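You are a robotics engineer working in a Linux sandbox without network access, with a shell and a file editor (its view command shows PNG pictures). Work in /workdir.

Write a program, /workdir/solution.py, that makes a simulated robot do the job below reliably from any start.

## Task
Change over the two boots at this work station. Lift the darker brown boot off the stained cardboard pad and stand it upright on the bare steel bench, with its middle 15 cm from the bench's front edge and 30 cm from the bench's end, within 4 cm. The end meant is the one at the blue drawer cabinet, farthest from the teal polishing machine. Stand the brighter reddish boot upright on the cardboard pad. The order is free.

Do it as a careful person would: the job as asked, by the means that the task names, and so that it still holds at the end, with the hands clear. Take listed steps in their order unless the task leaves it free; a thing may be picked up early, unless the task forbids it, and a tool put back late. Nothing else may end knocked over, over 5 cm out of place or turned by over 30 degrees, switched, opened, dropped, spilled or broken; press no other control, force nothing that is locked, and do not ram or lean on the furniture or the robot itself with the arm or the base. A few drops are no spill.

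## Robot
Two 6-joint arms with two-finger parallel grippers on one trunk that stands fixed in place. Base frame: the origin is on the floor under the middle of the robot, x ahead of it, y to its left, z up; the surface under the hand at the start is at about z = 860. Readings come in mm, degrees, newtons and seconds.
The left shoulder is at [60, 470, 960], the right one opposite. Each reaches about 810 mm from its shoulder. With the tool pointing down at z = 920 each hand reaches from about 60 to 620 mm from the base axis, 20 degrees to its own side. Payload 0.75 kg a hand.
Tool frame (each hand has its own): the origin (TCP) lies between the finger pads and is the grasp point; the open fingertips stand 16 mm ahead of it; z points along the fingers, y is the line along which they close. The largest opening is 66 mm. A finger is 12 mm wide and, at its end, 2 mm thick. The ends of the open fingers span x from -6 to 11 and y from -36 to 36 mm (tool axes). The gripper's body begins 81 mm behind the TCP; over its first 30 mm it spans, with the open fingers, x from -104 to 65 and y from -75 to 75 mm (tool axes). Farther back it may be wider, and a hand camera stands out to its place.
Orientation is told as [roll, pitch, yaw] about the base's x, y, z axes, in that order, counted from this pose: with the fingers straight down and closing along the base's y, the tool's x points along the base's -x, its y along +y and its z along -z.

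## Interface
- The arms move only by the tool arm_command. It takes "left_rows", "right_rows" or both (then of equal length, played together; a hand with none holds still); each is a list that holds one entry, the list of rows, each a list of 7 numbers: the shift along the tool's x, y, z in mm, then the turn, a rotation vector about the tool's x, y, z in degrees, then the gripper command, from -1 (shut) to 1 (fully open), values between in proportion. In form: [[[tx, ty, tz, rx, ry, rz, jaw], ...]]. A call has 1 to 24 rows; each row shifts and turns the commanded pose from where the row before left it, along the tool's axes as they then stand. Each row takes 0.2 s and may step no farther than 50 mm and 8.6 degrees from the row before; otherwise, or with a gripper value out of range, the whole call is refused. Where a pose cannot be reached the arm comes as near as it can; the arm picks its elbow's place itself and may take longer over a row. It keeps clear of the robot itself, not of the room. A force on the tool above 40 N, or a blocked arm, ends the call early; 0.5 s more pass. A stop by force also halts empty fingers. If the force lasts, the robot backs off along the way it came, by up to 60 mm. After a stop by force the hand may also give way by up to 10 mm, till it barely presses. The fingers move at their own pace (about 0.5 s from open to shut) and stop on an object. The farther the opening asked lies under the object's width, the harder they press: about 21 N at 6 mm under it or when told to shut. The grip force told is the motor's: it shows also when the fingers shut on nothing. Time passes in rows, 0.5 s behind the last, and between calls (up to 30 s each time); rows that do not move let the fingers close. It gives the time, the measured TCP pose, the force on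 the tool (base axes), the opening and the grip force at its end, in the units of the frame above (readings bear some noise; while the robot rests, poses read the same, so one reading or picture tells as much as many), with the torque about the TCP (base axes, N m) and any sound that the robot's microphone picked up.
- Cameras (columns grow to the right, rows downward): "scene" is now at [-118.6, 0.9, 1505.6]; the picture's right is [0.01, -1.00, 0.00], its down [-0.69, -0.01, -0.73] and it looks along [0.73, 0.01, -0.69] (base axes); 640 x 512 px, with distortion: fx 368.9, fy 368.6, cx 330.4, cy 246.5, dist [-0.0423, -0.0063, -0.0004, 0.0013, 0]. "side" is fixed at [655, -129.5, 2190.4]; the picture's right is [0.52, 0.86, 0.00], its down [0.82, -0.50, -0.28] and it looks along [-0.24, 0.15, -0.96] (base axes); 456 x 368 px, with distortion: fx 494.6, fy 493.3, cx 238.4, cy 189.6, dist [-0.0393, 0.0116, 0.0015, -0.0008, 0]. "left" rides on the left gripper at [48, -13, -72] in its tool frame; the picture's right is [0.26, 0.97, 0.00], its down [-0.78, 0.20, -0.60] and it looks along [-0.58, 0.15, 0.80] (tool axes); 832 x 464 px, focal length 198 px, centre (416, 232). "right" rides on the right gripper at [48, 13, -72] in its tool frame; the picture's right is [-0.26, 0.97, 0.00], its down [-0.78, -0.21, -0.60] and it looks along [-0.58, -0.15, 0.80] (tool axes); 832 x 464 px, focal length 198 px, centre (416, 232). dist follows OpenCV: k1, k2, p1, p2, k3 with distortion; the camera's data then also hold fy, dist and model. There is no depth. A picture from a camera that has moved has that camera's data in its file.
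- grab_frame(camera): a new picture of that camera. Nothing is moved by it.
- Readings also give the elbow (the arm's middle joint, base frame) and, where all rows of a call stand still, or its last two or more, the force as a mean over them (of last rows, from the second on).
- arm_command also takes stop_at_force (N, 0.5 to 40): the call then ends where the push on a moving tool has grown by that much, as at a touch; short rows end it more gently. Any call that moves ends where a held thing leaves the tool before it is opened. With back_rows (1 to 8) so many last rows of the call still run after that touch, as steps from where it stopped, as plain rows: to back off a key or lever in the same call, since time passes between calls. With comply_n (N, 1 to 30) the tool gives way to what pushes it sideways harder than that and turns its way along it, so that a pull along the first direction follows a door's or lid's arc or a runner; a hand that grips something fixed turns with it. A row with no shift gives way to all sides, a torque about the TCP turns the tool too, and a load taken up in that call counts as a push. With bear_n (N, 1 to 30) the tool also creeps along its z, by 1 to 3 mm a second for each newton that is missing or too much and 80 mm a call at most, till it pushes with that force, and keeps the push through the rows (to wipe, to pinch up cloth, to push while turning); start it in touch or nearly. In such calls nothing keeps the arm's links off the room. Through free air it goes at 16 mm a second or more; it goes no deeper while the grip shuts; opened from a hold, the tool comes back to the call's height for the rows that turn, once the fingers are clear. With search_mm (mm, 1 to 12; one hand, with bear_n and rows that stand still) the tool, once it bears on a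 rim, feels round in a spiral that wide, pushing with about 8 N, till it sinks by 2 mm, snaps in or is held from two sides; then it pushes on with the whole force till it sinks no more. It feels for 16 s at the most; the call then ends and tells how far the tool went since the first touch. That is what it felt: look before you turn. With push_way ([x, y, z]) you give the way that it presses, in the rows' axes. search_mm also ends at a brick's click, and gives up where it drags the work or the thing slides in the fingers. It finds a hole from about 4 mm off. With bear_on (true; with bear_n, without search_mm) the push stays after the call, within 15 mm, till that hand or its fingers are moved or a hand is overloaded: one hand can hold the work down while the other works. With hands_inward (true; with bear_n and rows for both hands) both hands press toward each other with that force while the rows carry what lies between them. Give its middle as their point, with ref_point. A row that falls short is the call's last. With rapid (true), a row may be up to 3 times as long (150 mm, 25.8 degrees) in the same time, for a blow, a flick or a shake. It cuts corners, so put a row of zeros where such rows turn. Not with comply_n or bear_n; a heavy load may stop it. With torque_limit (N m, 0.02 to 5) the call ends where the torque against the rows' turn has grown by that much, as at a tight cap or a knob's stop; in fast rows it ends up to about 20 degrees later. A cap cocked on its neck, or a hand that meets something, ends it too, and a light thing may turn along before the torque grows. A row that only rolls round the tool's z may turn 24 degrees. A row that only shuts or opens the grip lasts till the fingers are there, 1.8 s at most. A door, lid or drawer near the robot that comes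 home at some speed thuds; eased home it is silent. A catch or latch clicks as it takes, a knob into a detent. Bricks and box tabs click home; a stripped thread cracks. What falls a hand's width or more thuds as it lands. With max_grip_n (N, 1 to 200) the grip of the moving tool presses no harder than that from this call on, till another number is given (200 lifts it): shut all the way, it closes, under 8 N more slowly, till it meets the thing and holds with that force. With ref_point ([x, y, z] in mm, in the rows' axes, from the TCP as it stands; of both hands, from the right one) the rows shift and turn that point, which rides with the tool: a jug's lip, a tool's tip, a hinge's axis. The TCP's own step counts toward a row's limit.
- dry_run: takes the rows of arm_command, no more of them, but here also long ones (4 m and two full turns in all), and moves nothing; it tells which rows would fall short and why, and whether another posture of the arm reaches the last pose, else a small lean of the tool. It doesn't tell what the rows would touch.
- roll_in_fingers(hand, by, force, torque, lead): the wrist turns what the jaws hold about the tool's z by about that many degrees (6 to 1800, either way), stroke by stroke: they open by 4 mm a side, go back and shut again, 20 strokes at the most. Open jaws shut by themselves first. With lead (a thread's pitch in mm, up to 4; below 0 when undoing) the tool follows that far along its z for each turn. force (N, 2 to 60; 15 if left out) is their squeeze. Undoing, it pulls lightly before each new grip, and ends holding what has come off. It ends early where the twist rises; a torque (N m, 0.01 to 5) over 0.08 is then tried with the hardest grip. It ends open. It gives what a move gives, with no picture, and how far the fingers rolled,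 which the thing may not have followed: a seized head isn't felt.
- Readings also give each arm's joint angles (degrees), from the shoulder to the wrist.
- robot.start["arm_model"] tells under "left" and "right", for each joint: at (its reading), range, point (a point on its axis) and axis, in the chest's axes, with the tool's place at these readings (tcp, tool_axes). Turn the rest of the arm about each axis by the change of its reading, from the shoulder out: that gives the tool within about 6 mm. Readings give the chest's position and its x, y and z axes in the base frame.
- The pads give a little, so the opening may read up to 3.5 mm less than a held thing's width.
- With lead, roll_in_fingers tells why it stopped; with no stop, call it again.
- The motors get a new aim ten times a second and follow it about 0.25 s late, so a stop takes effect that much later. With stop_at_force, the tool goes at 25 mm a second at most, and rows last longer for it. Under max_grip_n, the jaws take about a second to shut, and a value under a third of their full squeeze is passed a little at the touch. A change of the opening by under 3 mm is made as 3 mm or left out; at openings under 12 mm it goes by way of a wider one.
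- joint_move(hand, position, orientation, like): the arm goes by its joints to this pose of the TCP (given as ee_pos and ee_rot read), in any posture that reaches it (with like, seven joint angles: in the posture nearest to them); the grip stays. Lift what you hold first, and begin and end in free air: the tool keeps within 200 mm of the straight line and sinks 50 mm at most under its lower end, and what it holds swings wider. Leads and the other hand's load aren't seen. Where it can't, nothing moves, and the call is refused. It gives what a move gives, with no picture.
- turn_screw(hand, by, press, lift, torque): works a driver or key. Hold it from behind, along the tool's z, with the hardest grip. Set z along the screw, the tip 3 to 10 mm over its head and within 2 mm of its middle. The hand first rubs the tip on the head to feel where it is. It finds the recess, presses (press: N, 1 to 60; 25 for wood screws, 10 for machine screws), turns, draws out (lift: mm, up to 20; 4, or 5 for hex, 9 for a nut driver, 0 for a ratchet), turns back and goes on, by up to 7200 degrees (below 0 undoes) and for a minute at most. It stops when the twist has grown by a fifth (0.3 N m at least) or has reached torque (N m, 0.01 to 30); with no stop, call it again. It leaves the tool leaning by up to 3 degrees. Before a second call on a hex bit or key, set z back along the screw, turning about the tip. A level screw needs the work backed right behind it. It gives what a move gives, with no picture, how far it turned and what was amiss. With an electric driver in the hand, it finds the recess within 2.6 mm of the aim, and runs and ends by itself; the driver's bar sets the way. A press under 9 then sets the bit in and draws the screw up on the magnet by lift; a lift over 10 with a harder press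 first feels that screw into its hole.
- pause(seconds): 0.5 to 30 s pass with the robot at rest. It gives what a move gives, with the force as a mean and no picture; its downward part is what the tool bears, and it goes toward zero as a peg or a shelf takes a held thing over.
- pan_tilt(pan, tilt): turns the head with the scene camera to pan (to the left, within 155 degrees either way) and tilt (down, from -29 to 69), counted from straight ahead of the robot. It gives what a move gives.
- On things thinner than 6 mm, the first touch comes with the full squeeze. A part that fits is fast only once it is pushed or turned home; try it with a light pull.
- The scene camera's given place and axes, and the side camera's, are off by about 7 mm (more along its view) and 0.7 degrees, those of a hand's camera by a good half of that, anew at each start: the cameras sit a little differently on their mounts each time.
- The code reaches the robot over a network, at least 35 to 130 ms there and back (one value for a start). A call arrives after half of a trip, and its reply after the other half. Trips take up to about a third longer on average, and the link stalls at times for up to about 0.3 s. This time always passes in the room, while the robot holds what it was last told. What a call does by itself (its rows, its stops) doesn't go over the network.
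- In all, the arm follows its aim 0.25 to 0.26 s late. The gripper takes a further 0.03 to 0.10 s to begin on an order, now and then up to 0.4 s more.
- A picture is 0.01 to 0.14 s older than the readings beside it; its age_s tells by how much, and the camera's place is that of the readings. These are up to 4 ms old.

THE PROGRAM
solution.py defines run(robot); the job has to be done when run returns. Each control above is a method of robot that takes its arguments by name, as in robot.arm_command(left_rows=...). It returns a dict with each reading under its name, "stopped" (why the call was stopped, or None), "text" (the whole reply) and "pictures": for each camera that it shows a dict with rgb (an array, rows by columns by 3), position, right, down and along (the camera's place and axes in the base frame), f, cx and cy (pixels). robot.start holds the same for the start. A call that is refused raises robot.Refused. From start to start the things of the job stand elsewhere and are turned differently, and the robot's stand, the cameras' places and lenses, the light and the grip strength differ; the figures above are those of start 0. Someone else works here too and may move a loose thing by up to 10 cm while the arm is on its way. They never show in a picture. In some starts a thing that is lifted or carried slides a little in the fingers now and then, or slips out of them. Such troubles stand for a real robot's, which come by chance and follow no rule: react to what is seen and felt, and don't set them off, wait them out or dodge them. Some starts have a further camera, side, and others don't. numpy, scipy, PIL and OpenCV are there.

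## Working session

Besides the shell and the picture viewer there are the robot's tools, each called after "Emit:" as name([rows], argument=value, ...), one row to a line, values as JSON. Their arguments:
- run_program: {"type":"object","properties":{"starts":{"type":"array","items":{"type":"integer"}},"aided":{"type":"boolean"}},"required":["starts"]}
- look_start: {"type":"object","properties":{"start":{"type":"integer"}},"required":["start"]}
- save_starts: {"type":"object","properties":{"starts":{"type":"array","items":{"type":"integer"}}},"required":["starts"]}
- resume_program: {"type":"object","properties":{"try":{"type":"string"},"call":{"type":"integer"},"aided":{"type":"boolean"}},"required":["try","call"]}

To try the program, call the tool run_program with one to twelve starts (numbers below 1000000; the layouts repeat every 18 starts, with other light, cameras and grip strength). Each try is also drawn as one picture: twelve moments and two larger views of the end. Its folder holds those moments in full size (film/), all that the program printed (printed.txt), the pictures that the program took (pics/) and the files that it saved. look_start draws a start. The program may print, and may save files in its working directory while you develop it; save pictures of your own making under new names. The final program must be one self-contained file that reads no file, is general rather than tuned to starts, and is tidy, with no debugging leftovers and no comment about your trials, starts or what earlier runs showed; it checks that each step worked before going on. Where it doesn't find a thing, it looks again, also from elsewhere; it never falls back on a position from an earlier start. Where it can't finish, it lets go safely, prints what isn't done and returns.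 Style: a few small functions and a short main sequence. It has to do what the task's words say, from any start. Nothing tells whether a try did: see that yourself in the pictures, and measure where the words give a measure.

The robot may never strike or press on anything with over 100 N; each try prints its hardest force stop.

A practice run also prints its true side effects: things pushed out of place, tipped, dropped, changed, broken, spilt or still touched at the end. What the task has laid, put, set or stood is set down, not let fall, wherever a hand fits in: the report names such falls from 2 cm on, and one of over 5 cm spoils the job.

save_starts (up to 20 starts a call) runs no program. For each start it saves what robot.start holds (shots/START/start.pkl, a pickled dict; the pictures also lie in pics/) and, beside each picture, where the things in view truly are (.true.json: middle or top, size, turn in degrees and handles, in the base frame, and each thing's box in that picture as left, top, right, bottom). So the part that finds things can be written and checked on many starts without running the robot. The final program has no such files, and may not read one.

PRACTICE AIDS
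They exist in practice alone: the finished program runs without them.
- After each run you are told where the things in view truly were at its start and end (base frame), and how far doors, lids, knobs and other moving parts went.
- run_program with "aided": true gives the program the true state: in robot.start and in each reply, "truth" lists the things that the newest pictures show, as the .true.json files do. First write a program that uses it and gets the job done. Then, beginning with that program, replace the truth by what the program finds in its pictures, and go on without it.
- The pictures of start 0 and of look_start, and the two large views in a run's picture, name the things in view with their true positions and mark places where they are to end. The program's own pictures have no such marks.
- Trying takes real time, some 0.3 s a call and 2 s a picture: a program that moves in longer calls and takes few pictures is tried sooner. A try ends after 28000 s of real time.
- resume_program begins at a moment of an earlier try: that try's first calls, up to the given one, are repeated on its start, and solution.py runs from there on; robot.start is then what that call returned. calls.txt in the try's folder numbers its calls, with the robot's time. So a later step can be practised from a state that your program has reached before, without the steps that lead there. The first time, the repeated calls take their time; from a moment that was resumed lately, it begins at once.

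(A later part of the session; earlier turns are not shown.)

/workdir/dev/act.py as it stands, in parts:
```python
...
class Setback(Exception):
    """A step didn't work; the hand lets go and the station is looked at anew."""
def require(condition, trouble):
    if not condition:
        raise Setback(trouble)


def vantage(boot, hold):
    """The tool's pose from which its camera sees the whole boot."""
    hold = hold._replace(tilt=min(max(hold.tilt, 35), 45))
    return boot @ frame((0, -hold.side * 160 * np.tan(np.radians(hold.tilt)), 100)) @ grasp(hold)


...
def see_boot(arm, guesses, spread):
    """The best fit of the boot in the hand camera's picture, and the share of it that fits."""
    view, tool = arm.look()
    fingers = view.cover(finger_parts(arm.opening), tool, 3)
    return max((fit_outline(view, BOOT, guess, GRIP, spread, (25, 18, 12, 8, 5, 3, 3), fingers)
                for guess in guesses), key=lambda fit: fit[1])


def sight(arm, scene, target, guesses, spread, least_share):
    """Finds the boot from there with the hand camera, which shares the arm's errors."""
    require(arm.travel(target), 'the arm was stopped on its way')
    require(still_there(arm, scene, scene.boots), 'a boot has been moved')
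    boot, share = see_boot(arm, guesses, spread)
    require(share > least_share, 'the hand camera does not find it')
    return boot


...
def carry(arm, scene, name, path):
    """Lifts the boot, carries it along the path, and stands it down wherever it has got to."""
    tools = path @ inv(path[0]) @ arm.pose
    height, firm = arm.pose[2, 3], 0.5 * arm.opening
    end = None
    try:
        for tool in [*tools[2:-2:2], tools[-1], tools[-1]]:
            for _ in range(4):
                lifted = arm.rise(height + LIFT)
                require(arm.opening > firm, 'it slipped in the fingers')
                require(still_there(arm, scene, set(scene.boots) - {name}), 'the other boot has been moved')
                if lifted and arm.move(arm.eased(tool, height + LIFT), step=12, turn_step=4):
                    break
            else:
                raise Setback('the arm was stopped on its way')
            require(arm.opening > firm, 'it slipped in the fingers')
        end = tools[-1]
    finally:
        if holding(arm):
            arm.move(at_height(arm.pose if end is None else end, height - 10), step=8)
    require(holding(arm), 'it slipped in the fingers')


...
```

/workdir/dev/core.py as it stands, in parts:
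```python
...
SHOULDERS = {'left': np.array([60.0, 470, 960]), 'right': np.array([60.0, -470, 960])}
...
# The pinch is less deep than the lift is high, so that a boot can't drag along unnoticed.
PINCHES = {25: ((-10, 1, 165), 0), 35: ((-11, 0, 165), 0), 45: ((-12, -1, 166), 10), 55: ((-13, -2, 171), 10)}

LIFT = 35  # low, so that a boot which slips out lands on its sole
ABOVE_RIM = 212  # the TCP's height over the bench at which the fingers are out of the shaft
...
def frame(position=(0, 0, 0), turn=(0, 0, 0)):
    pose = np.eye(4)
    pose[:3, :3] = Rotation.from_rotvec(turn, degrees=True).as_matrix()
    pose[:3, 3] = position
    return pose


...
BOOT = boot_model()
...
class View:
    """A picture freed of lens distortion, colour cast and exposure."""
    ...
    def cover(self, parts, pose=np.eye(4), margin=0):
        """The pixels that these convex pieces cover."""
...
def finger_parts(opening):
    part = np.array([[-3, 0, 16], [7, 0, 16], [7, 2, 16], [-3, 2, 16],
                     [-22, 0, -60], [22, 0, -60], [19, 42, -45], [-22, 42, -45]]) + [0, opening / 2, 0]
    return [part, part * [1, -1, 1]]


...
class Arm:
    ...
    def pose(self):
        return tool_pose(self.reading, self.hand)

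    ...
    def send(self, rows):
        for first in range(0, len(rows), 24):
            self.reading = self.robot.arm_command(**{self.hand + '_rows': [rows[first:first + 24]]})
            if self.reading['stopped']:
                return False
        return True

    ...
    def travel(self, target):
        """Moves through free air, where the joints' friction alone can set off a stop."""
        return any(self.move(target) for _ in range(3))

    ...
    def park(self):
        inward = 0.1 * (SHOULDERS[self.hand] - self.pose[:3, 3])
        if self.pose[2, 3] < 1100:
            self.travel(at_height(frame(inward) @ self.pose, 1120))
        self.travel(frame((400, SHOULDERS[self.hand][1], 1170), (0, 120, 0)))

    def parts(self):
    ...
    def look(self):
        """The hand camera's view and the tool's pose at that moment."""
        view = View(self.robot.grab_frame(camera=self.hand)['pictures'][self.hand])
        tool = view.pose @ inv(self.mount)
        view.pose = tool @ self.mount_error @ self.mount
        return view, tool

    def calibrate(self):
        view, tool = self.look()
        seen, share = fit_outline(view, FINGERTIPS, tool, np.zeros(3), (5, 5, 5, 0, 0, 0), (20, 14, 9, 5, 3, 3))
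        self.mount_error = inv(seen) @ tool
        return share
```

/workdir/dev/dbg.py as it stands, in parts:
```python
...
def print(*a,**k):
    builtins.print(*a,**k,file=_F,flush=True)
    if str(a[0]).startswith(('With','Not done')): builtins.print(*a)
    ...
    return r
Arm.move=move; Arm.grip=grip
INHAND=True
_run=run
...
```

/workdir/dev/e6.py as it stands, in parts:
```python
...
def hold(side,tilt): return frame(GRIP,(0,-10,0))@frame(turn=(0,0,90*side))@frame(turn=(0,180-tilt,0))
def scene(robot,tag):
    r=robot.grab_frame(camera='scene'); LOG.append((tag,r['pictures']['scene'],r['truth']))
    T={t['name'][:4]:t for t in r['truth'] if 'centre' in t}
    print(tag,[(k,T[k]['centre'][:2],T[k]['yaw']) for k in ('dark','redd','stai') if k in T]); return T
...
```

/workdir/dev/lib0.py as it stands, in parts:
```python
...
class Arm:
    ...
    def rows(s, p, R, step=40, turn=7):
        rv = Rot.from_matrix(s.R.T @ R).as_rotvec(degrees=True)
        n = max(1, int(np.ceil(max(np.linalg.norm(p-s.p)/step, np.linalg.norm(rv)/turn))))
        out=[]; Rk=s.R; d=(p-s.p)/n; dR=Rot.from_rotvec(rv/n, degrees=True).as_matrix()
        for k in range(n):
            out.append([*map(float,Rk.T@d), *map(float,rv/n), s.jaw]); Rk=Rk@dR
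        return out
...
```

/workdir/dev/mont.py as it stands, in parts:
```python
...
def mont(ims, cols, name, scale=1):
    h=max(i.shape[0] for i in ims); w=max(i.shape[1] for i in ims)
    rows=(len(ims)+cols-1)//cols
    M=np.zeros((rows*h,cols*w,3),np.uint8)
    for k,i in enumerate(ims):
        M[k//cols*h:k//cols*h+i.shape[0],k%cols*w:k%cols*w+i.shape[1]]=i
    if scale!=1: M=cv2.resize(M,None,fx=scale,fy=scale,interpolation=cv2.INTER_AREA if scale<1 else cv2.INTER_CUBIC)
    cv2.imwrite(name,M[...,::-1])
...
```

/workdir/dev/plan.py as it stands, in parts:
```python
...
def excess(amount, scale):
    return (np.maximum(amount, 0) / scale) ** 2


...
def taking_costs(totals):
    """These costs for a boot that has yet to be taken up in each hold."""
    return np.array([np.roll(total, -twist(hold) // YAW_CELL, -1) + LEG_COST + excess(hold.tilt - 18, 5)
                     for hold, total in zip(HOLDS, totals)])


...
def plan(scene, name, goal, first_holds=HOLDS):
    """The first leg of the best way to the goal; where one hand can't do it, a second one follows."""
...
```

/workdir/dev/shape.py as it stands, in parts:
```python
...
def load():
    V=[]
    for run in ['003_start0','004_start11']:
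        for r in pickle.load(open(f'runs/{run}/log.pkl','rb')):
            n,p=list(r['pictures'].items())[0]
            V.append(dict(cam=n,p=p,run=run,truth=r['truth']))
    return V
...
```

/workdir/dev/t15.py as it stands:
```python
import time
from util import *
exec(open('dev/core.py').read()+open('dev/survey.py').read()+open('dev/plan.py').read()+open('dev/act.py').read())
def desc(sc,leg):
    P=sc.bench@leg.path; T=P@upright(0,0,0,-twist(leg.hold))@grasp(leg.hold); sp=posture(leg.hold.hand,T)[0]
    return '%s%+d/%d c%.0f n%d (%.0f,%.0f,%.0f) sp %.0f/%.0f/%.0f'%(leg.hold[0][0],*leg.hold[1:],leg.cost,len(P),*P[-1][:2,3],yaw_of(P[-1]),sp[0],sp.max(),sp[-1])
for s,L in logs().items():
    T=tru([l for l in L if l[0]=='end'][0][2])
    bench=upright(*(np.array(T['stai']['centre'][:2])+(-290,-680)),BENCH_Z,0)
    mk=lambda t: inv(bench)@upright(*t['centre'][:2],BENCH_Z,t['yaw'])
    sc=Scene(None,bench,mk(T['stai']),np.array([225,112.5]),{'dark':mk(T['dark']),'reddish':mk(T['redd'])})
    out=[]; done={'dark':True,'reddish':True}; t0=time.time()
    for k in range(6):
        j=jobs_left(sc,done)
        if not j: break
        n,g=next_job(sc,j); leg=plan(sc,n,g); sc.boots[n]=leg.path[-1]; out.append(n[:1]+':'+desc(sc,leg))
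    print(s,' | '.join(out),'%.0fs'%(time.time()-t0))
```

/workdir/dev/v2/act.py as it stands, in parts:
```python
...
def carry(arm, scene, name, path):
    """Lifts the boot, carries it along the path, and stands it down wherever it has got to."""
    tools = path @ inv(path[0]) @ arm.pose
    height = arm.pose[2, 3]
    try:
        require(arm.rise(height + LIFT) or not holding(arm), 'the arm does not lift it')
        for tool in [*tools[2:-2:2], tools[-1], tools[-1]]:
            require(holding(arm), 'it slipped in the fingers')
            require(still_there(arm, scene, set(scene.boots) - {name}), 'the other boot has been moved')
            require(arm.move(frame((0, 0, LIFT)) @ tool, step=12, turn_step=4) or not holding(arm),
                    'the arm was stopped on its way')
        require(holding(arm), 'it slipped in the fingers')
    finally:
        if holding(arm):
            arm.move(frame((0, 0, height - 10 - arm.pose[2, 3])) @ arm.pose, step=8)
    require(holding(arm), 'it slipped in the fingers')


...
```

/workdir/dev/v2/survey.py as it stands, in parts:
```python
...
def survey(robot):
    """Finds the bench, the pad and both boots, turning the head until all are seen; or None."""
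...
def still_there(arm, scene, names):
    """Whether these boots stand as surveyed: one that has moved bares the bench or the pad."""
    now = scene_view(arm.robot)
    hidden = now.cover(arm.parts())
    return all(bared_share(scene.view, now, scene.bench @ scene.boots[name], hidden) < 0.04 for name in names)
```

```bash
cd /workdir && cat dev/util.py; cat > dev/t24.py <<'EOF'
import sys,pickle
from util import *
from mont import mont
exec(open('dev/core.py').read()+open('dev/survey.py').read()+open('dev/plan.py').read()+open('dev/act.py').read())
def hview(pic,mount,err):
    v=View(pic); tool=v.pose@inv(mount); v.pose=tool@err@mount; return v,tool
def draw(e):
    _,stage,pic,truth,b,mount,err,op=e
    v,tool=hview(pic,mount,err); im=np.ascontiguousarray(pic['rgb']).copy()
    im=(255*(im/255.)**0.7).astype(np.uint8)
    cs,_=cv2.findContours(v.cover(BOOT.parts,b),cv2.RETR_LIST,cv2.CHAIN_APPROX_NONE); cv2.drawContours(im,cs,-1,(0,255,0),1)
    cs,_=cv2.findContours(v.cover(finger_parts(op),tool,3),cv2.RETR_LIST,cv2.CHAIN_APPROX_NONE); cv2.drawContours(im,cs,-1,(255,255,0),1)
    return im
if __name__=='__main__':
    L=[l for l in pickle.load(open('runs/%s/log.pkl'%sys.argv[1],'rb')) if l[0]=='see']
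    print([(i,l[1][0]) for i,l in enumerate(L)])
    mont([draw(L[int(i)])[:,130:700] for i in sys.argv[2:]],3,'dev/a.png',0.9)
EOF
grep -n "see \|MOVE" runs/013_start21/printed.txt | cut -c1-60 | head -32; python3 dev/t24.py 013_start21 10 11 12 16 17 18
```

```text
import json, cv2, numpy as np, sys, glob, pickle
sys.path.insert(0,'/workdir/dev')
from mont import mont
np.set_printoptions(precision=1, suppress=True, linewidth=200)
def pic(path):
    p=json.load(open(path[:-4]+'.json')); p={k:(np.array(v) if isinstance(v,list) else v) for k,v in p.items()}
    p['rgb']=cv2.imread(path)[...,::-1].copy(); return p
def show_view(v,gain=170): return np.clip(np.sqrt(np.clip(v.rgb,0,9))*gain,0,255).astype(np.uint8).copy()
def outline(im,mask,col):
    cs,_=cv2.findContours(mask,cv2.RETR_LIST,cv2.CHAIN_APPROX_NONE); cv2.drawContours(im,cs,-1,col,1)
def logs(pattern='runs/0[01][09]_start*/log.pkl'):
    out={}
    for f in sorted(glob.glob(pattern),key=lambda f:int(f.split('start')[1].split('/')[0])):
        out[int(f.split('start')[1].split('/')[0])]=pickle.load(open(f,'rb'))
    return out
def tru(truth): return {t['name'][:4]:t for t in truth if 'centre' in t}
4:MOVE reddish Goal(place=(np.float64(86.0), np.float64(800.
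6:    see 0.88 grip [ 390.4  193.5 1018.7] ypr [93.3 -2.7 -0
8:    see 0.66 grip [ 381.7  191.1 1014.9] ypr [94.1 -2.4 -2
10:    see 0.61 grip [ 381.5  191.2 1014.9] ypr [94.2 -2.4 -
12:    see 0.54 grip [ 382.3  186.9 1015.5] ypr [93.9 -2.9 -
27:MOVE dark Goal(place=(150, 300), yaw=None, on_pad=False)
29:    see 0.92 grip [ 591.8  133.6 1024.6] ypr [92.7 -2.8 -
31:    see 0.74 grip [ 592.9  128.4 1017.2] ypr [92.3 -2.6  
33:    see 0.74 grip [ 587.2  126.8 1019.8] ypr [91.5 -3.   
35:    see 0.60 grip [ 588.2  125.1 1019.8] ypr [91.7 -3.   
37:    see 0.60 grip [ 588.5  124.6 1019. ] ypr [92.  -3.3  
50:MOVE dark Goal(place=(150, 300), yaw=None, on_pad=False)
52:    see 0.87 grip [ 629.1  132.4 1022.6] ypr [92.7 -2.9 -
54:    see 0.84 grip [617.8 133.9 995.2] ypr [92.9 -5.5  1.3
56:    see 0.27 grip [633.1 128.9 999.7] ypr [91.1 -7.9 -0.3
60:MOVE dark Goal(place=(150, 300), yaw=None, on_pad=False)
62:    see 0.89 grip [ 627.7  135.1 1022.9] ypr [92.6 -2.8 -
64:    see 0.80 grip [616.1 137.1 993.4] ypr [92.8 -5.8  2.1
67:    see 0.13 grip [627.6 137.1 998.4] ypr [92.9 -7.   1.1
71:MOVE dark Goal(place=(150, 300), yaw=None, on_pad=False)
73:    see 0.90 grip [ 627.1  139.6 1022.9] ypr [92.3 -2.8 -
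75:    see 0.12 grip [ 613.1  139.3 1019.6] ypr [92.   0.8  
79:MOVE dark Goal(place=(150, 300), yaw=None, on_pad=False)
81:    see 0.88 grip [ 628.4  140.  1022.7] ypr [92.3 -2.9  
83:    see 0.12 grip [ 634.9  137.9 1028.4] ypr [92.2 -3.1 -
87:MOVE dark Goal(place=(150, 300), yaw=None, on_pad=False)
89:    see 0.88 grip [ 627.5  139.5 1022.9] ypr [92.3 -2.9  
91:    see 0.79 grip [ 618.6  139.3 1008.3] ypr [91.4 -3.3  
93:    see 0.55 grip [ 627.   130.2 1030.6] ypr [92.1 -2.2 -
95:    see 0.03 grip [ 626.9  132.8 1031.4] ypr [92.1 -2.3 -
97:    see 0.57 grip [ 623.2  132.2 1018.9] ypr [92.6 -2.5 -
99:    see 0.77 grip [ 623.   132.4 1019.2] ypr [92.8 -2.8 -
[(0, 'a'), (1, 'a'), (2, 'a'), (3, 't'), (4, 'a'), (5, 'a'), (6, 'a'), (7, 't'), (8, 't'), (9, 'a'), (10, 'a'), (11, 'a'), (12, 'a'), (13, 'a'), (14, 'a'), (15, 'a'), (16, 'a'), (17, 'a'), (18, 'a'), (19, 'a'), (20, 'a'), (21, 'a'), (22, 't'), (23, 't'), (24, 't'), (25, 'a'), (26, 'a'), (27, 'a'), (28, 't'), (29, 't'), (30, 'a'), (31, 'a'), (32, 'a'), (33, 't'), (34, 't'), (35, 't'), (36, 'a'), (37, 'a'), (38, 'a'), (39, 't'), (40, 't'), (41, 't'), (42, 'a'), (43, 'a'), (44, 'a'), (45, 't'), (46, 't'), (47, 'a'), (48, 'a'), (49, 'a'), (50, 't')]
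```

```bash
cd /workdir && python3 dev/t24.py 013_start21 9 10 11 5 15 16 >/dev/null
```

```text
(no output)
```

View /workdir/dev/a.png

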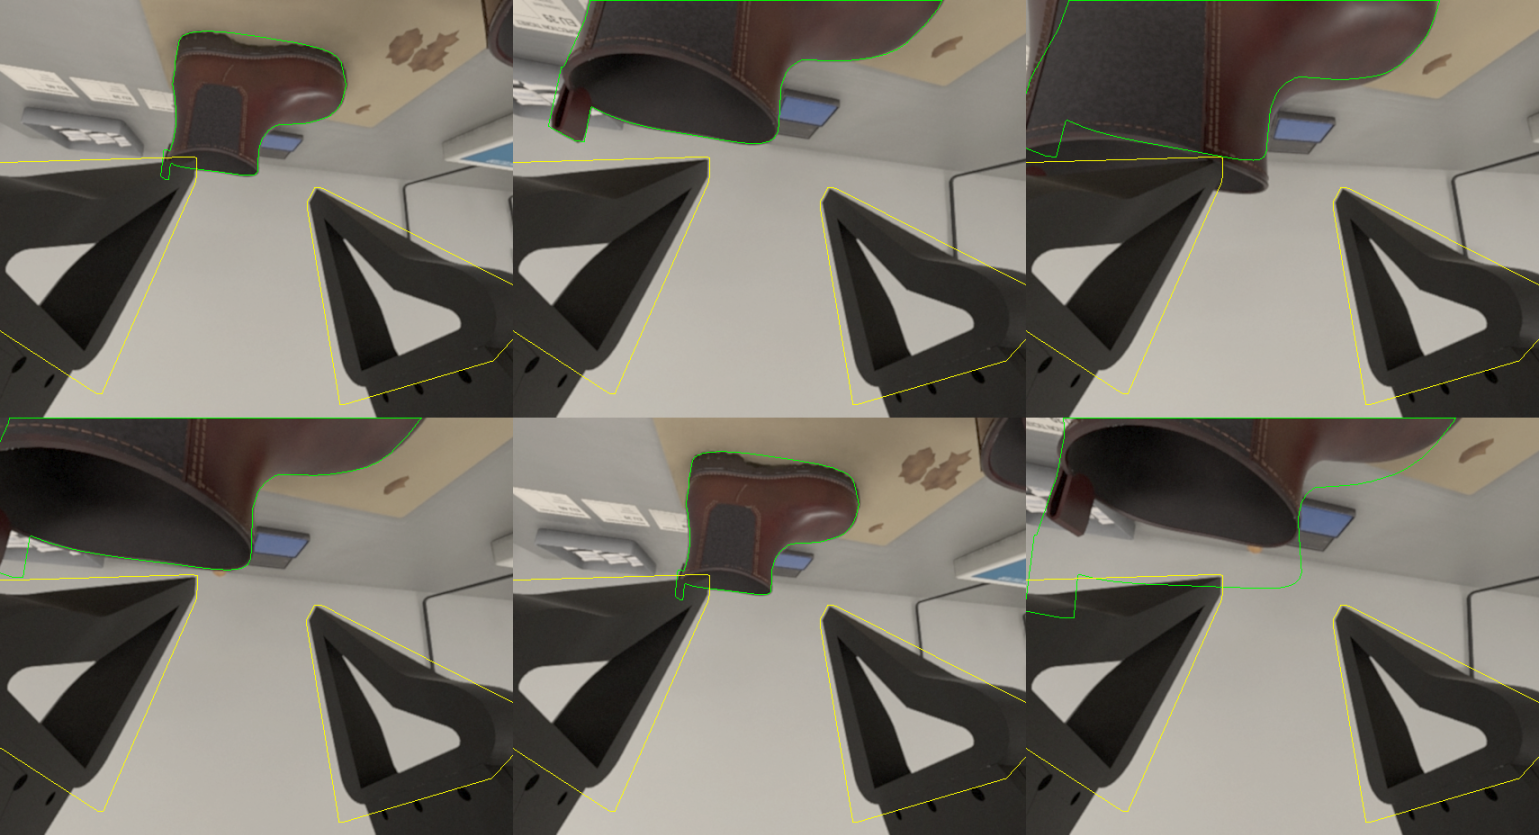

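```bash
cd /workdir && python3 - <<'EOF'
p='dev/core.py'; s=open(p).read()
s=s.replace("PINCHES = {25: ((-10, 1, 165), 0), 35: ((-11, 0, 165), 0), 45:","PINCHES = {35: ((-11, 0, 164), 0), 45:")
s=s.replace("LIFT = 35 ","LIFT = 32 ")
s=s.replace('''        for first in range(0, len(rows), 24):
            self.reading = self.robot.arm_command(**{self.hand + '_rows': [rows[first:first + 24]]})
            if self.reading['stopped']:
''','''        """Plays the rows, and tells whether all of them ran."""
        for first in range(0, len(rows), 24):
            try:
                self.reading = self.robot.arm_command(**{self.hand + '_rows': [rows[first:first + 24]]})
            except self.robot.Refused:
                return False
            if self.reading['stopped']:
''')
s=s.replace('''        self.travel(frame((400, SHOULDERS[self.hand][1], 1170), (0, 120, 0)))
''','''        return self.travel(frame((400, SHOULDERS[self.hand][1], 1170), (0, 120, 0)))
''')
s=s.replace('''    def calibrate(self):
        view, tool = self.look()
''','''    def calibrate(self):
        """Corrects the hand camera's place by where it sees the open fingertips."""
        view, tool = self.look()
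''')
open(p,'w').write(s)

p='dev/plan.py'; s=open(p).read()
s=s.replace("excess(hold.tilt - 18, 5)","excess(hold.tilt - 22, 5)")
open(p,'w').write(s)

p='dev/act.py'; s=open(p).read()
s=s.replace("min(max(hold.tilt, 35), 45)","min(hold.tilt, 45)")
s=s.replace('''    require(arm.travel(target), 'the arm was stopped on its way')
    require(still_there(arm, scene, scene.boots), 'a boot has been moved')
    boot, share = see_boot(arm, guesses, spread)
    require(share > least_share, 'the hand camera does not find it')
    return boot
''','''    for aside in (0, 20, -20):
        require(arm.travel(target @ frame((0, aside, -abs(aside)))), 'the arm was stopped on its way')
        require(still_there(arm, scene, scene.boots), 'a boot has been moved')
        boot, share = see_boot(arm, guesses, spread)
        if share > least_share:
            return boot
    raise Setback('the hand camera does not find it')
''')
s=s.replace("height, firm = arm.pose[2, 3], 0.5 * arm.opening","height = arm.pose[2, 3]\n    firm = min(6, 0.7 * arm.opening)  # the opening shrinks as the rim slides out to the fingertips")
open(p,'w').write(s)

p='dev/dbg.py'; s=open(p).read()
s=s.replace("Arm.move=move; Arm.grip=grip","""_cal=Arm.calibrate
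def cal(s):
    r=_cal(s); print('CALIB',s.hand,r,s.mount_error[:3,3]); return r
Arm.move=move; Arm.grip=grip; Arm.calibrate=cal""").replace("INHAND=True","INHAND=False")
open(p,'w').write(s)
EOF
dev/build.sh dev/dbg.py; python3 dev/t15.py | cut -c1-220
```

```text
841 solution.py
18 d:l-1/45 c131 n13 (459,-61,-0) sp 540/561/561 | d:r+1/35 c52 n6 (450,-150,-0) sp 516/516/465 | r:l+1/35 c60 n12 (585,260,-93) sp 393/498/498 9s
19 d:l-1/55 c160 n13 (509,-61,-0) sp 549/569/569 | d:r+1/35 c52 n6 (500,-150,-0) sp 552/552/503 | r:l-1/35 c68 n13 (635,260,90) sp 416/570/570 8s
20 d:l-1/45 c182 n12 (459,-51,10) sp 571/571/549 | d:r+1/35 c55 n9 (450,-200,10) sp 534/534/459 | r:l-1/35 c63 n12 (585,210,92) sp 421/559/559 9s
21 r:l-1/35 c58 n6 (388,310,95) sp 437/437/376 | d:l-1/45 c154 n11 (379,9,80) sp 571/571/566 | d:r-1/35 c59 n12 (450,-200,110) sp 550/550/419 | r:l-1/35 c64 n12 (585,210,85) sp 376/550/548 8s
22 r:l-1/35 c70 n11 (438,360,87) sp 478/478/373 | d:l-1/55 c159 n13 (509,-61,-0) sp 549/569/569 | d:r+1/35 c52 n6 (500,-150,-0) sp 552/552/503 | r:l-1/35 c67 n12 (635,260,87) sp 373/568/566 8s
23 r:l-1/35 c53 n6 (388,310,92) sp 433/433/372 | d:l-1/45 c155 n11 (379,9,80) sp 571/571/566 | d:r-1/35 c59 n12 (450,-200,110) sp 550/550/419 | r:l-1/35 c62 n12 (585,210,92) sp 372/561/559 7s
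24 d:l-1/45 c131 n13 (459,-61,-0) sp 540/561/561 | d:r+1/35 c52 n6 (450,-150,-0) sp 516/516/465 | r:l-1/35 c67 n13 (585,260,88) sp 361/534/528 9s
25 d:l-1/55 c163 n14 (509,-61,-0) sp 549/569/569 | d:r+1/35 c52 n6 (500,-150,-0) sp 552/552/503 | r:l-1/45 c86 n13 (635,260,93) sp 393/563/563 8s
26 r:l-1/35 c60 n8 (388,310,94) sp 450/450/375 | d:l-1/45 c154 n11 (379,9,80) sp 571/571/566 | d:r-1/35 c59 n12 (450,-200,110) sp 550/550/419 | r:l-1/35 c67 n12 (585,210,94) sp 375/564/562 8s
27 r:l-1/35 c75 n10 (388,310,87) sp 507/507/364 | d:l-1/45 c154 n11 (379,9,80) sp 571/571/566 | d:r-1/35 c59 n12 (450,-200,110) sp 550/550/419 | r:l-1/35 c61 n12 (585,210,87) sp 364/553/551 8s
28 d:l-1/45 c142 n13 (459,-61,-0) sp 540/561/561 | d:r+1/35 c52 n6 (450,-150,-0) sp 516/516/465 | r:l-1/35 c58 n11 (585,260,88) sp 406/528/528 9s
29 d:l-1/45 c153 n11 (379,9,80) sp 571/571/566 | d:r-1/35 c59 n12 (450,-200,110) sp 550/550/419 | r:l-1/35 c63 n11 (585,210,89) sp 367/554/554 5s
30 d:l-1/45 c131 n13 (459,-61,-0) sp 540/561/561 | d:r+1/35 c52 n6 (450,-150,-0) sp 516/516/465 | r:l-1/35 c62 n12 (585,260,86) sp 375/526/525 9s
31 r:l-1/35 c63 n9 (388,310,92) sp 489/489/372 | d:l-1/45 c155 n11 (379,9,80) sp 571/571/566 | d:r-1/35 c59 n12 (450,-200,110) sp 550/550/419 | r:l-1/35 c62 n12 (585,210,92) sp 372/561/559 9s
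32 d:l-1/55 c182 n14 (459,-111,-0) sp 546/572/572 | d:r+1/35 c52 n6 (450,-200,-0) sp 490/490/445 | r:l-1/35 c59 n12 (585,210,90) sp 424/556/556 9s
33 d:l-1/55 c185 n13 (459,-111,-0) sp 546/572/572 | d:r+1/35 c52 n6 (450,-200,-0) sp 490/490/445 | r:l-1/35 c66 n13 (585,210,89) sp 433/556/554 9s
34 d:l-1/45 c131 n13 (459,-61,-0) sp 540/561/561 | d:r+1/35 c52 n6 (450,-150,-0) sp 516/516/465 | r:l-1/35 c69 n13 (585,260,92) sp 387/533/533 9s
35 d:l-1/45 c172 n11 (459,-51,10) sp 571/571/549 | d:r+1/35 c55 n9 (450,-200,10) sp 534/534/459 | r:l-1/35 c58 n11 (585,210,91) sp 401/557/557 8s
```

Emit:
run_program(starts=[36,37,38,39,40,41,42,43,44,45,46,47], aided=true)

```text
start 36: the program ran to its end; ended at 199 s after 181 calls; force stops 0; side effects: none; picture: runs/016_start36/film.png
truly, at the start (base frame, mm): dark right boot middle [579.0, 179.0, 962.0], turned 90.0 degrees; reddish left boot middle [348.0, 249.0, 959.0], turned -91.0 degrees; stained cardboard pad middle [590.0, 230.0, 862.0], turned 90.0 degrees
truly, at the end (base frame, mm): dark right boot middle [461.0, -150.0, 958.0], turned 98.0 degrees; reddish left boot middle [629.0, 260.0, 962.0], turned -90.0 degrees; stained cardboard pad middle [592.0, 229.0, 862.0], turned 90.0 degrees

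start 37: the program ran to its end; ended at 300 s after 277 calls; force stops 0; side effects: none; picture: runs/016_start37/film.png
truly, at the start (base frame, mm): dark right boot middle [629.0, 179.0, 962.0], turned 90.0 degrees; reddish left boot middle [405.0, 247.0, 959.0], turned 90.0 degrees; stained cardboard pad middle [640.0, 230.0, 862.0], turned 90.0 degrees
truly, at the end (base frame, mm): dark right boot middle [500.0, -161.0, 958.0], turned -34.0 degrees; finishing bench top top [692.0, 750.0, 860.0], turned -90.0 degrees; reddish left boot middle [648.0, 269.0, 962.0], turned 80.0 degrees; stained cardboard pad middle [643.0, 239.0, 862.0], turned 89.0 degrees
With the dark boot: it slipped in the fingers.
With the dark boot: it slipped in the fingers.
With the dark boot: it slipped in the fingers.
With the reddish boot: it slipped in the fingers.
With the reddish boot: it slipped in the fingers.

start 38: the program ran to its end; ended at 131 s after 124 calls; force stops 0; side effects: none; picture: runs/016_start38/film.png
truly, at the start (base frame, mm): dark right boot middle [579.0, 129.0, 962.0], turned 90.0 degrees; reddish left boot middle [384.0, 253.0, 959.0], turned 102.0 degrees; stained cardboard pad middle [590.0, 180.0, 862.0], turned 90.0 degrees
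truly, at the end (base frame, mm): dark right boot middle [446.0, -194.0, 958.0], turned -34.0 degrees; reddish left boot middle [593.0, 199.0, 962.0], turned 89.0 degrees; stained cardboard pad middle [585.0, 184.0, 862.0], turned 90.0 degrees

start 39: the program ran to its end; ended at 191 s after 179 calls; force stops 0; side effects: none; picture: runs/016_start39/film.png
truly, at the start (base frame, mm): dark right boot middle [579.0, 129.0, 962.0], turned 90.0 degrees; reddish left boot middle [373.0, 189.0, 959.0], turned 94.0 degrees; stained cardboard pad middle [590.0, 180.0, 862.0], turned 90.0 degrees
truly, at the end (base frame, mm): dark right boot middle [458.0, -203.0, 958.0], turned 82.0 degrees; reddish left boot middle [610.0, 207.0, 962.0], turned 87.0 degrees; stained cardboard pad middle [594.0, 187.0, 862.0], turned 89.0 degrees
With the reddish boot: it slipped in the fingers.

start 40: the program ran to its end; ended at 142 s after 128 calls; force stops 1, the hardest at 40 N; side effects: none; picture: runs/016_start40/film.png
truly, at the start (base frame, mm): dark right boot middle [629.0, 179.0, 962.0], turned 90.0 degrees; reddish left boot middle [406.0, 232.0, 959.0], turned 97.0 degrees; stained cardboard pad middle [640.0, 230.0, 862.0], turned 90.0 degrees
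truly, at the end (base frame, mm): dark right boot middle [496.0, -154.0, 958.0], turned 12.0 degrees; finishing bench top top [692.0, 750.0, 860.0], turned -90.0 degrees; reddish left boot middle [642.0, 261.0, 962.0], turned 83.0 degrees; stained cardboard pad middle [641.0, 234.0, 862.0], turned 90.0 degrees

start 41: the program ran to its end; ended at 167 s after 158 calls; force stops 1, the hardest at 40 N; side effects: none; picture: runs/016_start41/film.png
truly, at the start (base frame, mm): dark right boot middle [579.0, 129.0, 962.0], turned 90.0 degrees; reddish left boot middle [416.0, 234.0, 959.0], turned 92.0 degrees; stained cardboard pad middle [590.0, 180.0, 862.0], turned 90.0 degrees
truly, at the end (base frame, mm): dark right boot middle [452.0, -210.0, 958.0], turned 69.0 degrees; finishing bench top top [642.0, 700.0, 860.0], turned -90.0 degrees; reddish left boot middle [602.0, 206.0, 962.0], turned 91.0 degrees; stained cardboard pad middle [591.0, 183.0, 862.0], turned 90.0 degrees

start 42: the program ran to its end; ended at 129 s after 122 calls; force stops 0; side effects: none; picture: runs/016_start42/film.png
truly, at the start (base frame, mm): dark right boot middle [579.0, 179.0, 962.0], turned 90.0 degrees; reddish left boot middle [372.0, 278.0, 959.0], turned 78.0 degrees; stained cardboard pad middle [590.0, 230.0, 862.0], turned 90.0 degrees
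truly, at the end (base frame, mm): dark right boot middle [448.0, -160.0, 958.0], turned -2.0 degrees; finishing bench top top [642.0, 750.0, 860.0], turned -90.0 degrees; reddish left boot middle [599.0, 264.0, 962.0], turned 84.0 degrees; stained cardboard pad middle [590.0, 234.0, 862.0], turned 90.0 degrees

start 43: the program ran to its end; ended at 414 s after 351 calls; force stops 11, the hardest at 40 N; side effects: none; picture: runs/016_start43/film.png
truly, at the start (base frame, mm): dark right boot middle [629.0, 179.0, 962.0], turned 90.0 degrees; reddish left boot middle [407.0, 281.0, 959.0], turned 103.0 degrees; stained cardboard pad middle [640.0, 230.0, 862.0], turned 90.0 degrees
truly, at the end (base frame, mm): dark right boot middle [499.0, -144.0, 958.0], turned -1.0 degrees; reddish left boot middle [646.0, 277.0, 962.0], turned 92.0 degrees; stained cardboard pad middle [625.0, 246.0, 862.0], turned 86.0 degrees
With the dark boot: it slipped in the fingers.
With the dark boot: it slipped in the fingers.
With the dark boot: the arm was stopped on its way.
With the dark boot: it slipped in the fingers.
With the dark boot: it slipped in the fingers.
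With the dark boot: the arm was stopped on its way.
With the dark boot: a boot has been moved.

start 44: the program ran to its end; ended at 176 s after 171 calls; force stops 0; side effects: none; picture: runs/016_start44/film.png
truly, at the start (base frame, mm): dark right boot middle [579.0, 129.0, 962.0], turned 90.0 degrees; reddish left boot middle [376.0, 186.0, 959.0], turned 94.0 degrees; stained cardboard pad middle [590.0, 180.0, 862.0], turned 90.0 degrees
truly, at the end (base frame, mm): dark right boot middle [457.0, -210.0, 958.0], turned 65.0 degrees; reddish left boot middle [588.0, 208.0, 962.0], turned 86.0 degrees; stained cardboard pad middle [588.0, 185.0, 862.0], turned 90.0 degrees
With the dark boot: a boot has been moved.

start 45: the program ran to its end; ended at 162 s after 165 calls; force stops 0; side effects: none; picture: runs/016_start45/film.png
truly, at the start (base frame, mm): dark right boot middle [579.0, 129.0, 962.0], turned 90.0 degrees; reddish left boot middle [366.0, 185.0, 959.0], turned 110.0 degrees; stained cardboard pad middle [590.0, 180.0, 862.0], turned 90.0 degrees
truly, at the end (base frame, mm): dark right boot middle [454.0, -200.0, 958.0], turned -27.0 degrees; reddish left boot middle [599.0, 207.0, 962.0], turned 74.0 degrees; stained cardboard pad middle [600.0, 186.0, 862.0], turned 90.0 degrees

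start 46: the program ran to its end; ended at 127 s after 121 calls; force stops 0; side effects: none; picture: runs/016_start46/film.png
truly, at the start (base frame, mm): dark right boot middle [579.0, 179.0, 962.0], turned 90.0 degrees; reddish left boot middle [396.0, 249.0, 959.0], turned 88.0 degrees; stained cardboard pad middle [590.0, 230.0, 862.0], turned 90.0 degrees
truly, at the end (base frame, mm): dark right boot middle [448.0, -138.0, 958.0], turned -32.0 degrees; finishing bench top top [642.0, 750.0, 860.0], turned -90.0 degrees; reddish left boot middle [599.0, 250.0, 962.0], turned 85.0 degrees; stained cardboard pad middle [590.0, 233.0, 862.0], turned 90.0 degrees

start 47: the program ran to its end; ended at 172 s after 152 calls; force stops 0; side effects: none; picture: runs/016_start47/film.png
truly, at the start (base frame, mm): dark right boot middle [579.0, 129.0, 962.0], turned 90.0 degrees; reddish left boot middle [415.0, 240.0, 959.0], turned 91.0 degrees; stained cardboard pad middle [590.0, 180.0, 862.0], turned 90.0 degrees
truly, at the end (base frame, mm): dark right boot middle [455.0, -184.0, 958.0], turned -28.0 degrees; finishing bench top top [642.0, 700.0, 860.0], turned -90.0 degrees; reddish left boot middle [602.0, 210.0, 962.0], turned 90.0 degrees; stained cardboard pad middle [592.0, 183.0, 862.0], turned 90.0 degrees
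```

```bash
cd /workdir && python3 dev/dig.py '016_*' | cut -c1-190; grep -h CALIB runs/016_*/log.txt | awk '{printf "%s %.2f %s %s %s %s; ", substr($2,1,1), $3, $4,$5,$6,$7}'
```

```text
== runs/016_start36
dark l-1/35 (577,184 y90) (376,26 y80) 565 565 551 | w [9.0, 8.5] low 19,25,30,38,34,33,36,30,29,-1 t 3 stops 0 pad 590 232
dark r-1/35 (381,9 y68) (445,-149 y78) 571 571 463 | w [10.3, 6.8] low 14,5,15,16,10,9,0 t 11 stops 0 pad 590 232
dark r-1/35 (472,-155 y78) (449,-146 y78) 476 476 468 | w [9.9, 6.8] low 1,18,27,19,0 t 9 stops 0 pad 590 232
dark r-1/35 (469,-157 y76) (448,-146 y96) 475 475 450 | w [10.1, 7.6] low 3,20,24,21,-2 t 7 stops 0 pad 590 232
redd l1/35 (400,327 y-95) (591,262 y-95) 335 509 502 | w [10.3, 6.5] low 12,22,23,21,23,20,20,21,0 t 13 stops 0 pad 592 229
== runs/016_start37
dark l-1/55 (634,182 y84) (499,-61 y4) 560 560 558 | w [12.5, 0.0] low 4,4 t 0 stops 1 pad 639 233 it slipped in the fingers.
dark l-1/55 (634,186 y79) (499,-57 y-1) 545 561 561 | w [10.3, 0.0] low 20,33,30,4 t 1 stops 1 pad 639 235 it slipped in the fingers.
dark l-1/55 (635,129 y48) (499,-54 y-2) 535 561 561 | w [11.0, 10.6] low 21,23,33,48,41,29,32,35,0 t 2 stops 0 pad 640 238
dark r1/35 (502,-48 y-1) (503,-146 y-21) 554 554 487 | w [9.9, 7.6] low 28,19,24,31,26,25,0 t 7 stops 0 pad 640 238
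dark r1/35 (544,-201 y-18) (502,-151 y-18) 499 506 486 | w [7.2, 0.0] low 0,0 t 1 stops 1 pad 640 238 it slipped in the fingers.
dark r1/35 (545,-202 y-27) (504,-149 y-27) 493 500 484 | w [8.0, 8.0] low 14,27,29,31,29,0 t 1 stops 0 pad 640 238
redd l-1/35 (410,251 y90) (646,274 y90) 415 575 573 | w [9.1, 0.0] low 15,27,0 t 1 stops 1 pad 640 238 it slipped in the fingers.
redd l-1/35 (419,251 y88) (645,274 y88) 418 570 570 | w [9.9, 0.0] low 17,0,0 t 1 stops 1 pad 640 238 it slipped in the fingers.
redd l-1/35 (424,252 y84) (645,273 y84) 414 565 565 | w [9.9, 9.5] low 17,29,30,28,27,30,30,26,28,3 t 3 stops 0 pad 643 239
== runs/016_start38
dark l-1/45 (582,122 y81) (460,-37 y11) 580 580 540 | w [10.7, 10.4] low 19,28,39,33,31,36,36,36,8 t 5 stops 0 pad 590 184
dark r1/35 (462,-34 y10) (447,-194 y-30) 545 545 420 | w [10.7, 7.8] low 17,22,24,27,26,24,23,-1 t 9 stops 0 pad 591 185
redd l-1/35 (391,250 y100) (595,211 y90) 424 563 563 | w [8.1, 7.0] low 15,24,27,21,22,21,21,20,2 t 6 stops 0 pad 585 184
== runs/016_start39
redd l-1/35 (431,115 y85) (402,318 y85) 512 512 366 | w [9.9, 0.0] low 21,27,0 t 0 stops 1 pad 594 179 it slipped in the fingers.
redd l-1/35 (432,118 y83) (404,317 y93) 508 508 380 | w [9.2, 9.5] low 18,26,29,27,28,28,26,28,0 t 3 stops 0 pad 598 178
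dark l-1/45 (591,134 y80) (391,-5 y70) 577 577 559 | w [12.6, 12.2] low 10,31,41,41,33,34,39,34,0 t 2 stops 0 pad 594 187
dark r-1/35 (384,-17 y72) (452,-208 y82) 543 543 427 | w [8.5, 7.5] low 15,28,29,30,31,28,21,29,0 t 3 stops 0 pad 594 187
redd l-1/35 (405,314 y92) (599,228 y92) 379 561 559 | w [8.8, 6.8] low 20,27,23,21,21,22,21,23,3 t 8 stops 0 pad 594 187
== runs/016_start40
dark l-1/55 (631,181 y83) (490,-79 y13) 556 560 560 | w [11.6, 7.4] low 17,20,23,17,34,22,23,16,4,23,4,11,30,31,24,-3 t 10 stops 1 pad 640 233
dark r1/35 (499,-91 y25) (495,-148 y15) 567 567 523 | w [9.9, 9.4] low 19,28,26,28,27,0 t 2 stops 0 pad 640 233
redd l-1/35 (406,232 y96) (643,265 y86) 436 569 569 | w [9.3, 8.9] low 19,27,32,26,28,25,27,26,28,4 t 2 stops 0 pad 641 234
== runs/016_start41
redd l-1/35 (415,237 y91) (390,313 y91) 429 429 370 | w [9.5, 8.8] low 18,27,35,30,29,0 t 2 stops 0 pad 592 180
dark l-1/45 (581,132 y81) (382,-9 y71) 574 574 563 | w [11.5, 7.5] low 17,24,1,16,21,10,19,30,24,25,28,24,0 t 13 stops 1 pad 591 183
dark r-1/35 (411,-26 y72) (456,-201 y72) 546 546 444 | w [7.0, 6.8] low 25,25,31,31,30,29,30,0 t 1 stops 0 pad 591 183
redd l-1/35 (397,308 y79) (593,214 y89) 360 564 558 | w [9.2, 7.5] low 14,23,24,22,22,22,22,20,3 t 6 stops 0 pad 591 183
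== runs/016_start42
dark l-1/45 (586,191 y82) (448,-50 y-8) 542 553 553 | w [11.4, 11.0] low 20,28,30,38,36,34,40,34,26,29,-1 t 4 stops 0 pad 589 234
dark r1/35 (453,-60 y-2) (447,-161 y-2) 511 511 455 | w [10.1, 9.5] low 15,19,28,37,31,31,30,0 t 2 stops 0 pad 589 234
redd l-1/35 (381,290 y76) (598,277 y86) 357 532 528 | w [9.5, 9.3] low 20,31,33,32,31,33,33,31,33,3 t 2 stops 0 pad 590 234
== runs/016_start43
dark l-1/55 (631,176 y83) (495,-66 y3) 558 560 560 | w [9.5, 0.0] low 15,13,4 t 5 stops 1 pad 641 233 it slipped in the fingers.
dark l-1/55 (647,181 y79) (491,-62 y-1) 559 559 558 | w [12.4, 5.8] low 13,15,20,23,18,0 t 11 stops 0 pad 640 238 it slipped in the fingers.
dark l-1/55 (663,79 y51) (505,-63 y1) 587 587 567 | w [10.2, 6.8] low 3,4,4,4,4,4,3,3 t 2 stops 4 pad 629 248 the arm was stopped on its way.
dark l-1/55 (633,103 y57) (496,-60 y7) 557 557 553 | w [11.9, 0.0] low 4 t 0 stops 1 pad 631 252 it slipped in the fingers.
dark l-1/55 (646,98 y58) (508,-45 y-2) 571 571 560 | w [13.0, 0.0] low 3,13,16,2,20,3,4 t 7 stops 2 pad 622 241 it slipped in the fingers.
dark l-1/55 (629,65 y53) (491,-77 y13) 572 572 559 | w [11.6, 7.0] low 3,6,8,8,2,5,6,1,1,2,2,2 t 9 stops 4 pad 623 243 the arm was stopped on its way.
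dark l-1/55 (622,74 y62) (504,-49 y2) 575 575 555 | w [11.8, 7.1] low 8,15,17,2,22,7,21,3,15,27,38,22,-3 t 11 stops 2 pad 624 246
dark r1/35 (510,-76 y16) (501,-153 y6) 568 568 511 | w [11.4, 7.6] low 8,20,13,21,20,-1 t 10 stops 0 pad 624 246
dark r1/35 (488,-138 y7) (494,-156 y17) 508 522 522 | w [] low  t  stops 0 pad 624 246 a boot has been moved.
dark r1/35 (524,-181 y6) (499,-153 y6) 521 521 510 | w [10.3, 8.4] low 12,28,28,27,-1 t 5 stops 0 pad 624 246
redd l-1/45 (408,279 y92) (627,277 y82) 395 531 528 | w [12.2, 8.6] low 9,19,23,22,20,21,18,19,16,2 t 9 stops 0 pad 625 246
== runs/016_start44
redd l-1/35 (381,182 y92) (397,308 y92) 451 451 378 | w [8.8, 8.8] low 16,30,32,29,28,28,0 t 2 stops 0 pad 590 180
dark l-1/45 (584,124 y82) (385,2 y72) 581 581 554 | w [11.4, 11.0] low 11,33,39,34,40,35,31,32,0 t 3 stops 0 pad 588 184
dark r-1/35 (401,-29 y72) (467,-242 y82) 541 541 420 | w [] low  t  stops 0 pad 588 184 a boot has been moved.
dark r-1/35 (403,-23 y72) (460,-207 y72) 545 545 443 | w [8.8, 8.1] low 20,24,31,32,30,25,28,-1 t 3 stops 0 pad 588 184
redd l-1/35 (400,306 y82) (592,211 y92) 367 572 563 | w [8.4, 8.1] low 18,31,29,29,30,29,28,30,4 t 1 stops 0 pad 588 185
== runs/016_start45
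redd l-1/45 (371,175 y101) (391,298 y91) 472 472 369 | w [11.9, 7.5] low 7,16,18,12,13,13,-3 t 15 stops 0 pad 590 180
dark l-1/45 (582,121 y84) (467,-42 y14) 587 587 547 | w [11.4, 10.9] low 17,29,33,29,26,27,35,28,3 t 4 stops 0 pad 596 180
dark r1/35 (458,-49 y10) (449,-208 y-30) 534 534 416 | w [11.1, 10.4] low 22,23,31,39,31,36,33,32,0 t 4 stops 0 pad 596 180
redd l-1/35 (423,298 y94) (600,207 y84) 404 567 560 | w [8.7, 8.5] low 23,28,28,25,26,23,24,26,4 t 2 stops 0 pad 600 186
== runs/016_start46
dark l-1/45 (577,174 y82) (456,-65 y2) 546 561 561 | w [11.5, 10.1] low 21,33,26,24,27,27,11,14,33,18,-1 t 4 stops 0 pad 590 233
dark r1/35 (462,-67 y2) (451,-151 y-38) 518 518 445 | w [9.4, 8.3] low 10,19,23,25,26,-1 t 5 stops 0 pad 590 233
redd l-1/35 (392,242 y87) (585,258 y87) 406 531 527 | w [9.0, 7.2] low 9,20,23,19,20,18,18,20,2 t 7 stops 0 pad 590 233
== runs/016_start47
dark l-1/45 (581,127 y82) (465,-55 y12) 580 580 555 | w [11.5, 7.4] low 4,20,25,30,26,11,15,28,32,24,2 t 13 stops 0 pad 591 182
dark r1/35 (462,-84 y16) (450,-197 y-34) 528 528 420 | w [10.7, 7.0] low 7,18,27,16,14,14,-1 t 14 stops 0 pad 592 183
dark r1/35 (457,-170 y-26) (455,-195 y-26) 440 440 426 | w [10.4, 8.1] low 6,23,26,21,-1 t 8 stops 0 pad 592 183
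redd l-1/35 (418,240 y90) (593,216 y90) 428 560 558 | w [9.2, 7.4] low 14,24,26,23,23,23,26,25,3 t 6 stops 0 pad 592 183
l 0.98 [-4.9 4.5 1.9] ; r 1.00 [-1.9 0.5 -1.4] ; l 0.98 [-4.4 -3. 4.9] ; r 1.00 [-3.3 4.8 4.9] ; l 1.00 [-0.7 -7. 2.2] ; r 1.00 [-4.4 -0.6 4.7] ; l 1.00 [-2.2 2.6 7.7] ; r 1.00 [-1.3 1.5 6.1] ; l 1.00 [-2.8 1. 6.5] ; r 1.00 [ 5.6 0.4 -0.1]; l 0.92 [-7.7 0.4 5.5] ; r 1.00 [-10.1 0.3 6.3] ; l 1.00 [0.7 1.1 3.4] ; r 1.00 [ 0.7 -2.3 -1.7]; l 0.98 [-2.9 3.5 1.9] ; r 1.00 [-1.4 -1.2 5.5] ; l 0.98 [0.7 2. 0. ]; r 1.00 [-2. -1.9 2.5] ; l 1.00 [-1.9 2.3 6.3] ; r 0.97 [-1.4 0.4 3.7] ; l 1.00 [-5.6 5.3 10. ]; r 1.00 [-0.1 -0.6 -1.8] ; l 0.98 [ 1.1 -0.5 -2.7]; r 1.00 [0.1 2.6 2.1] ; 
```

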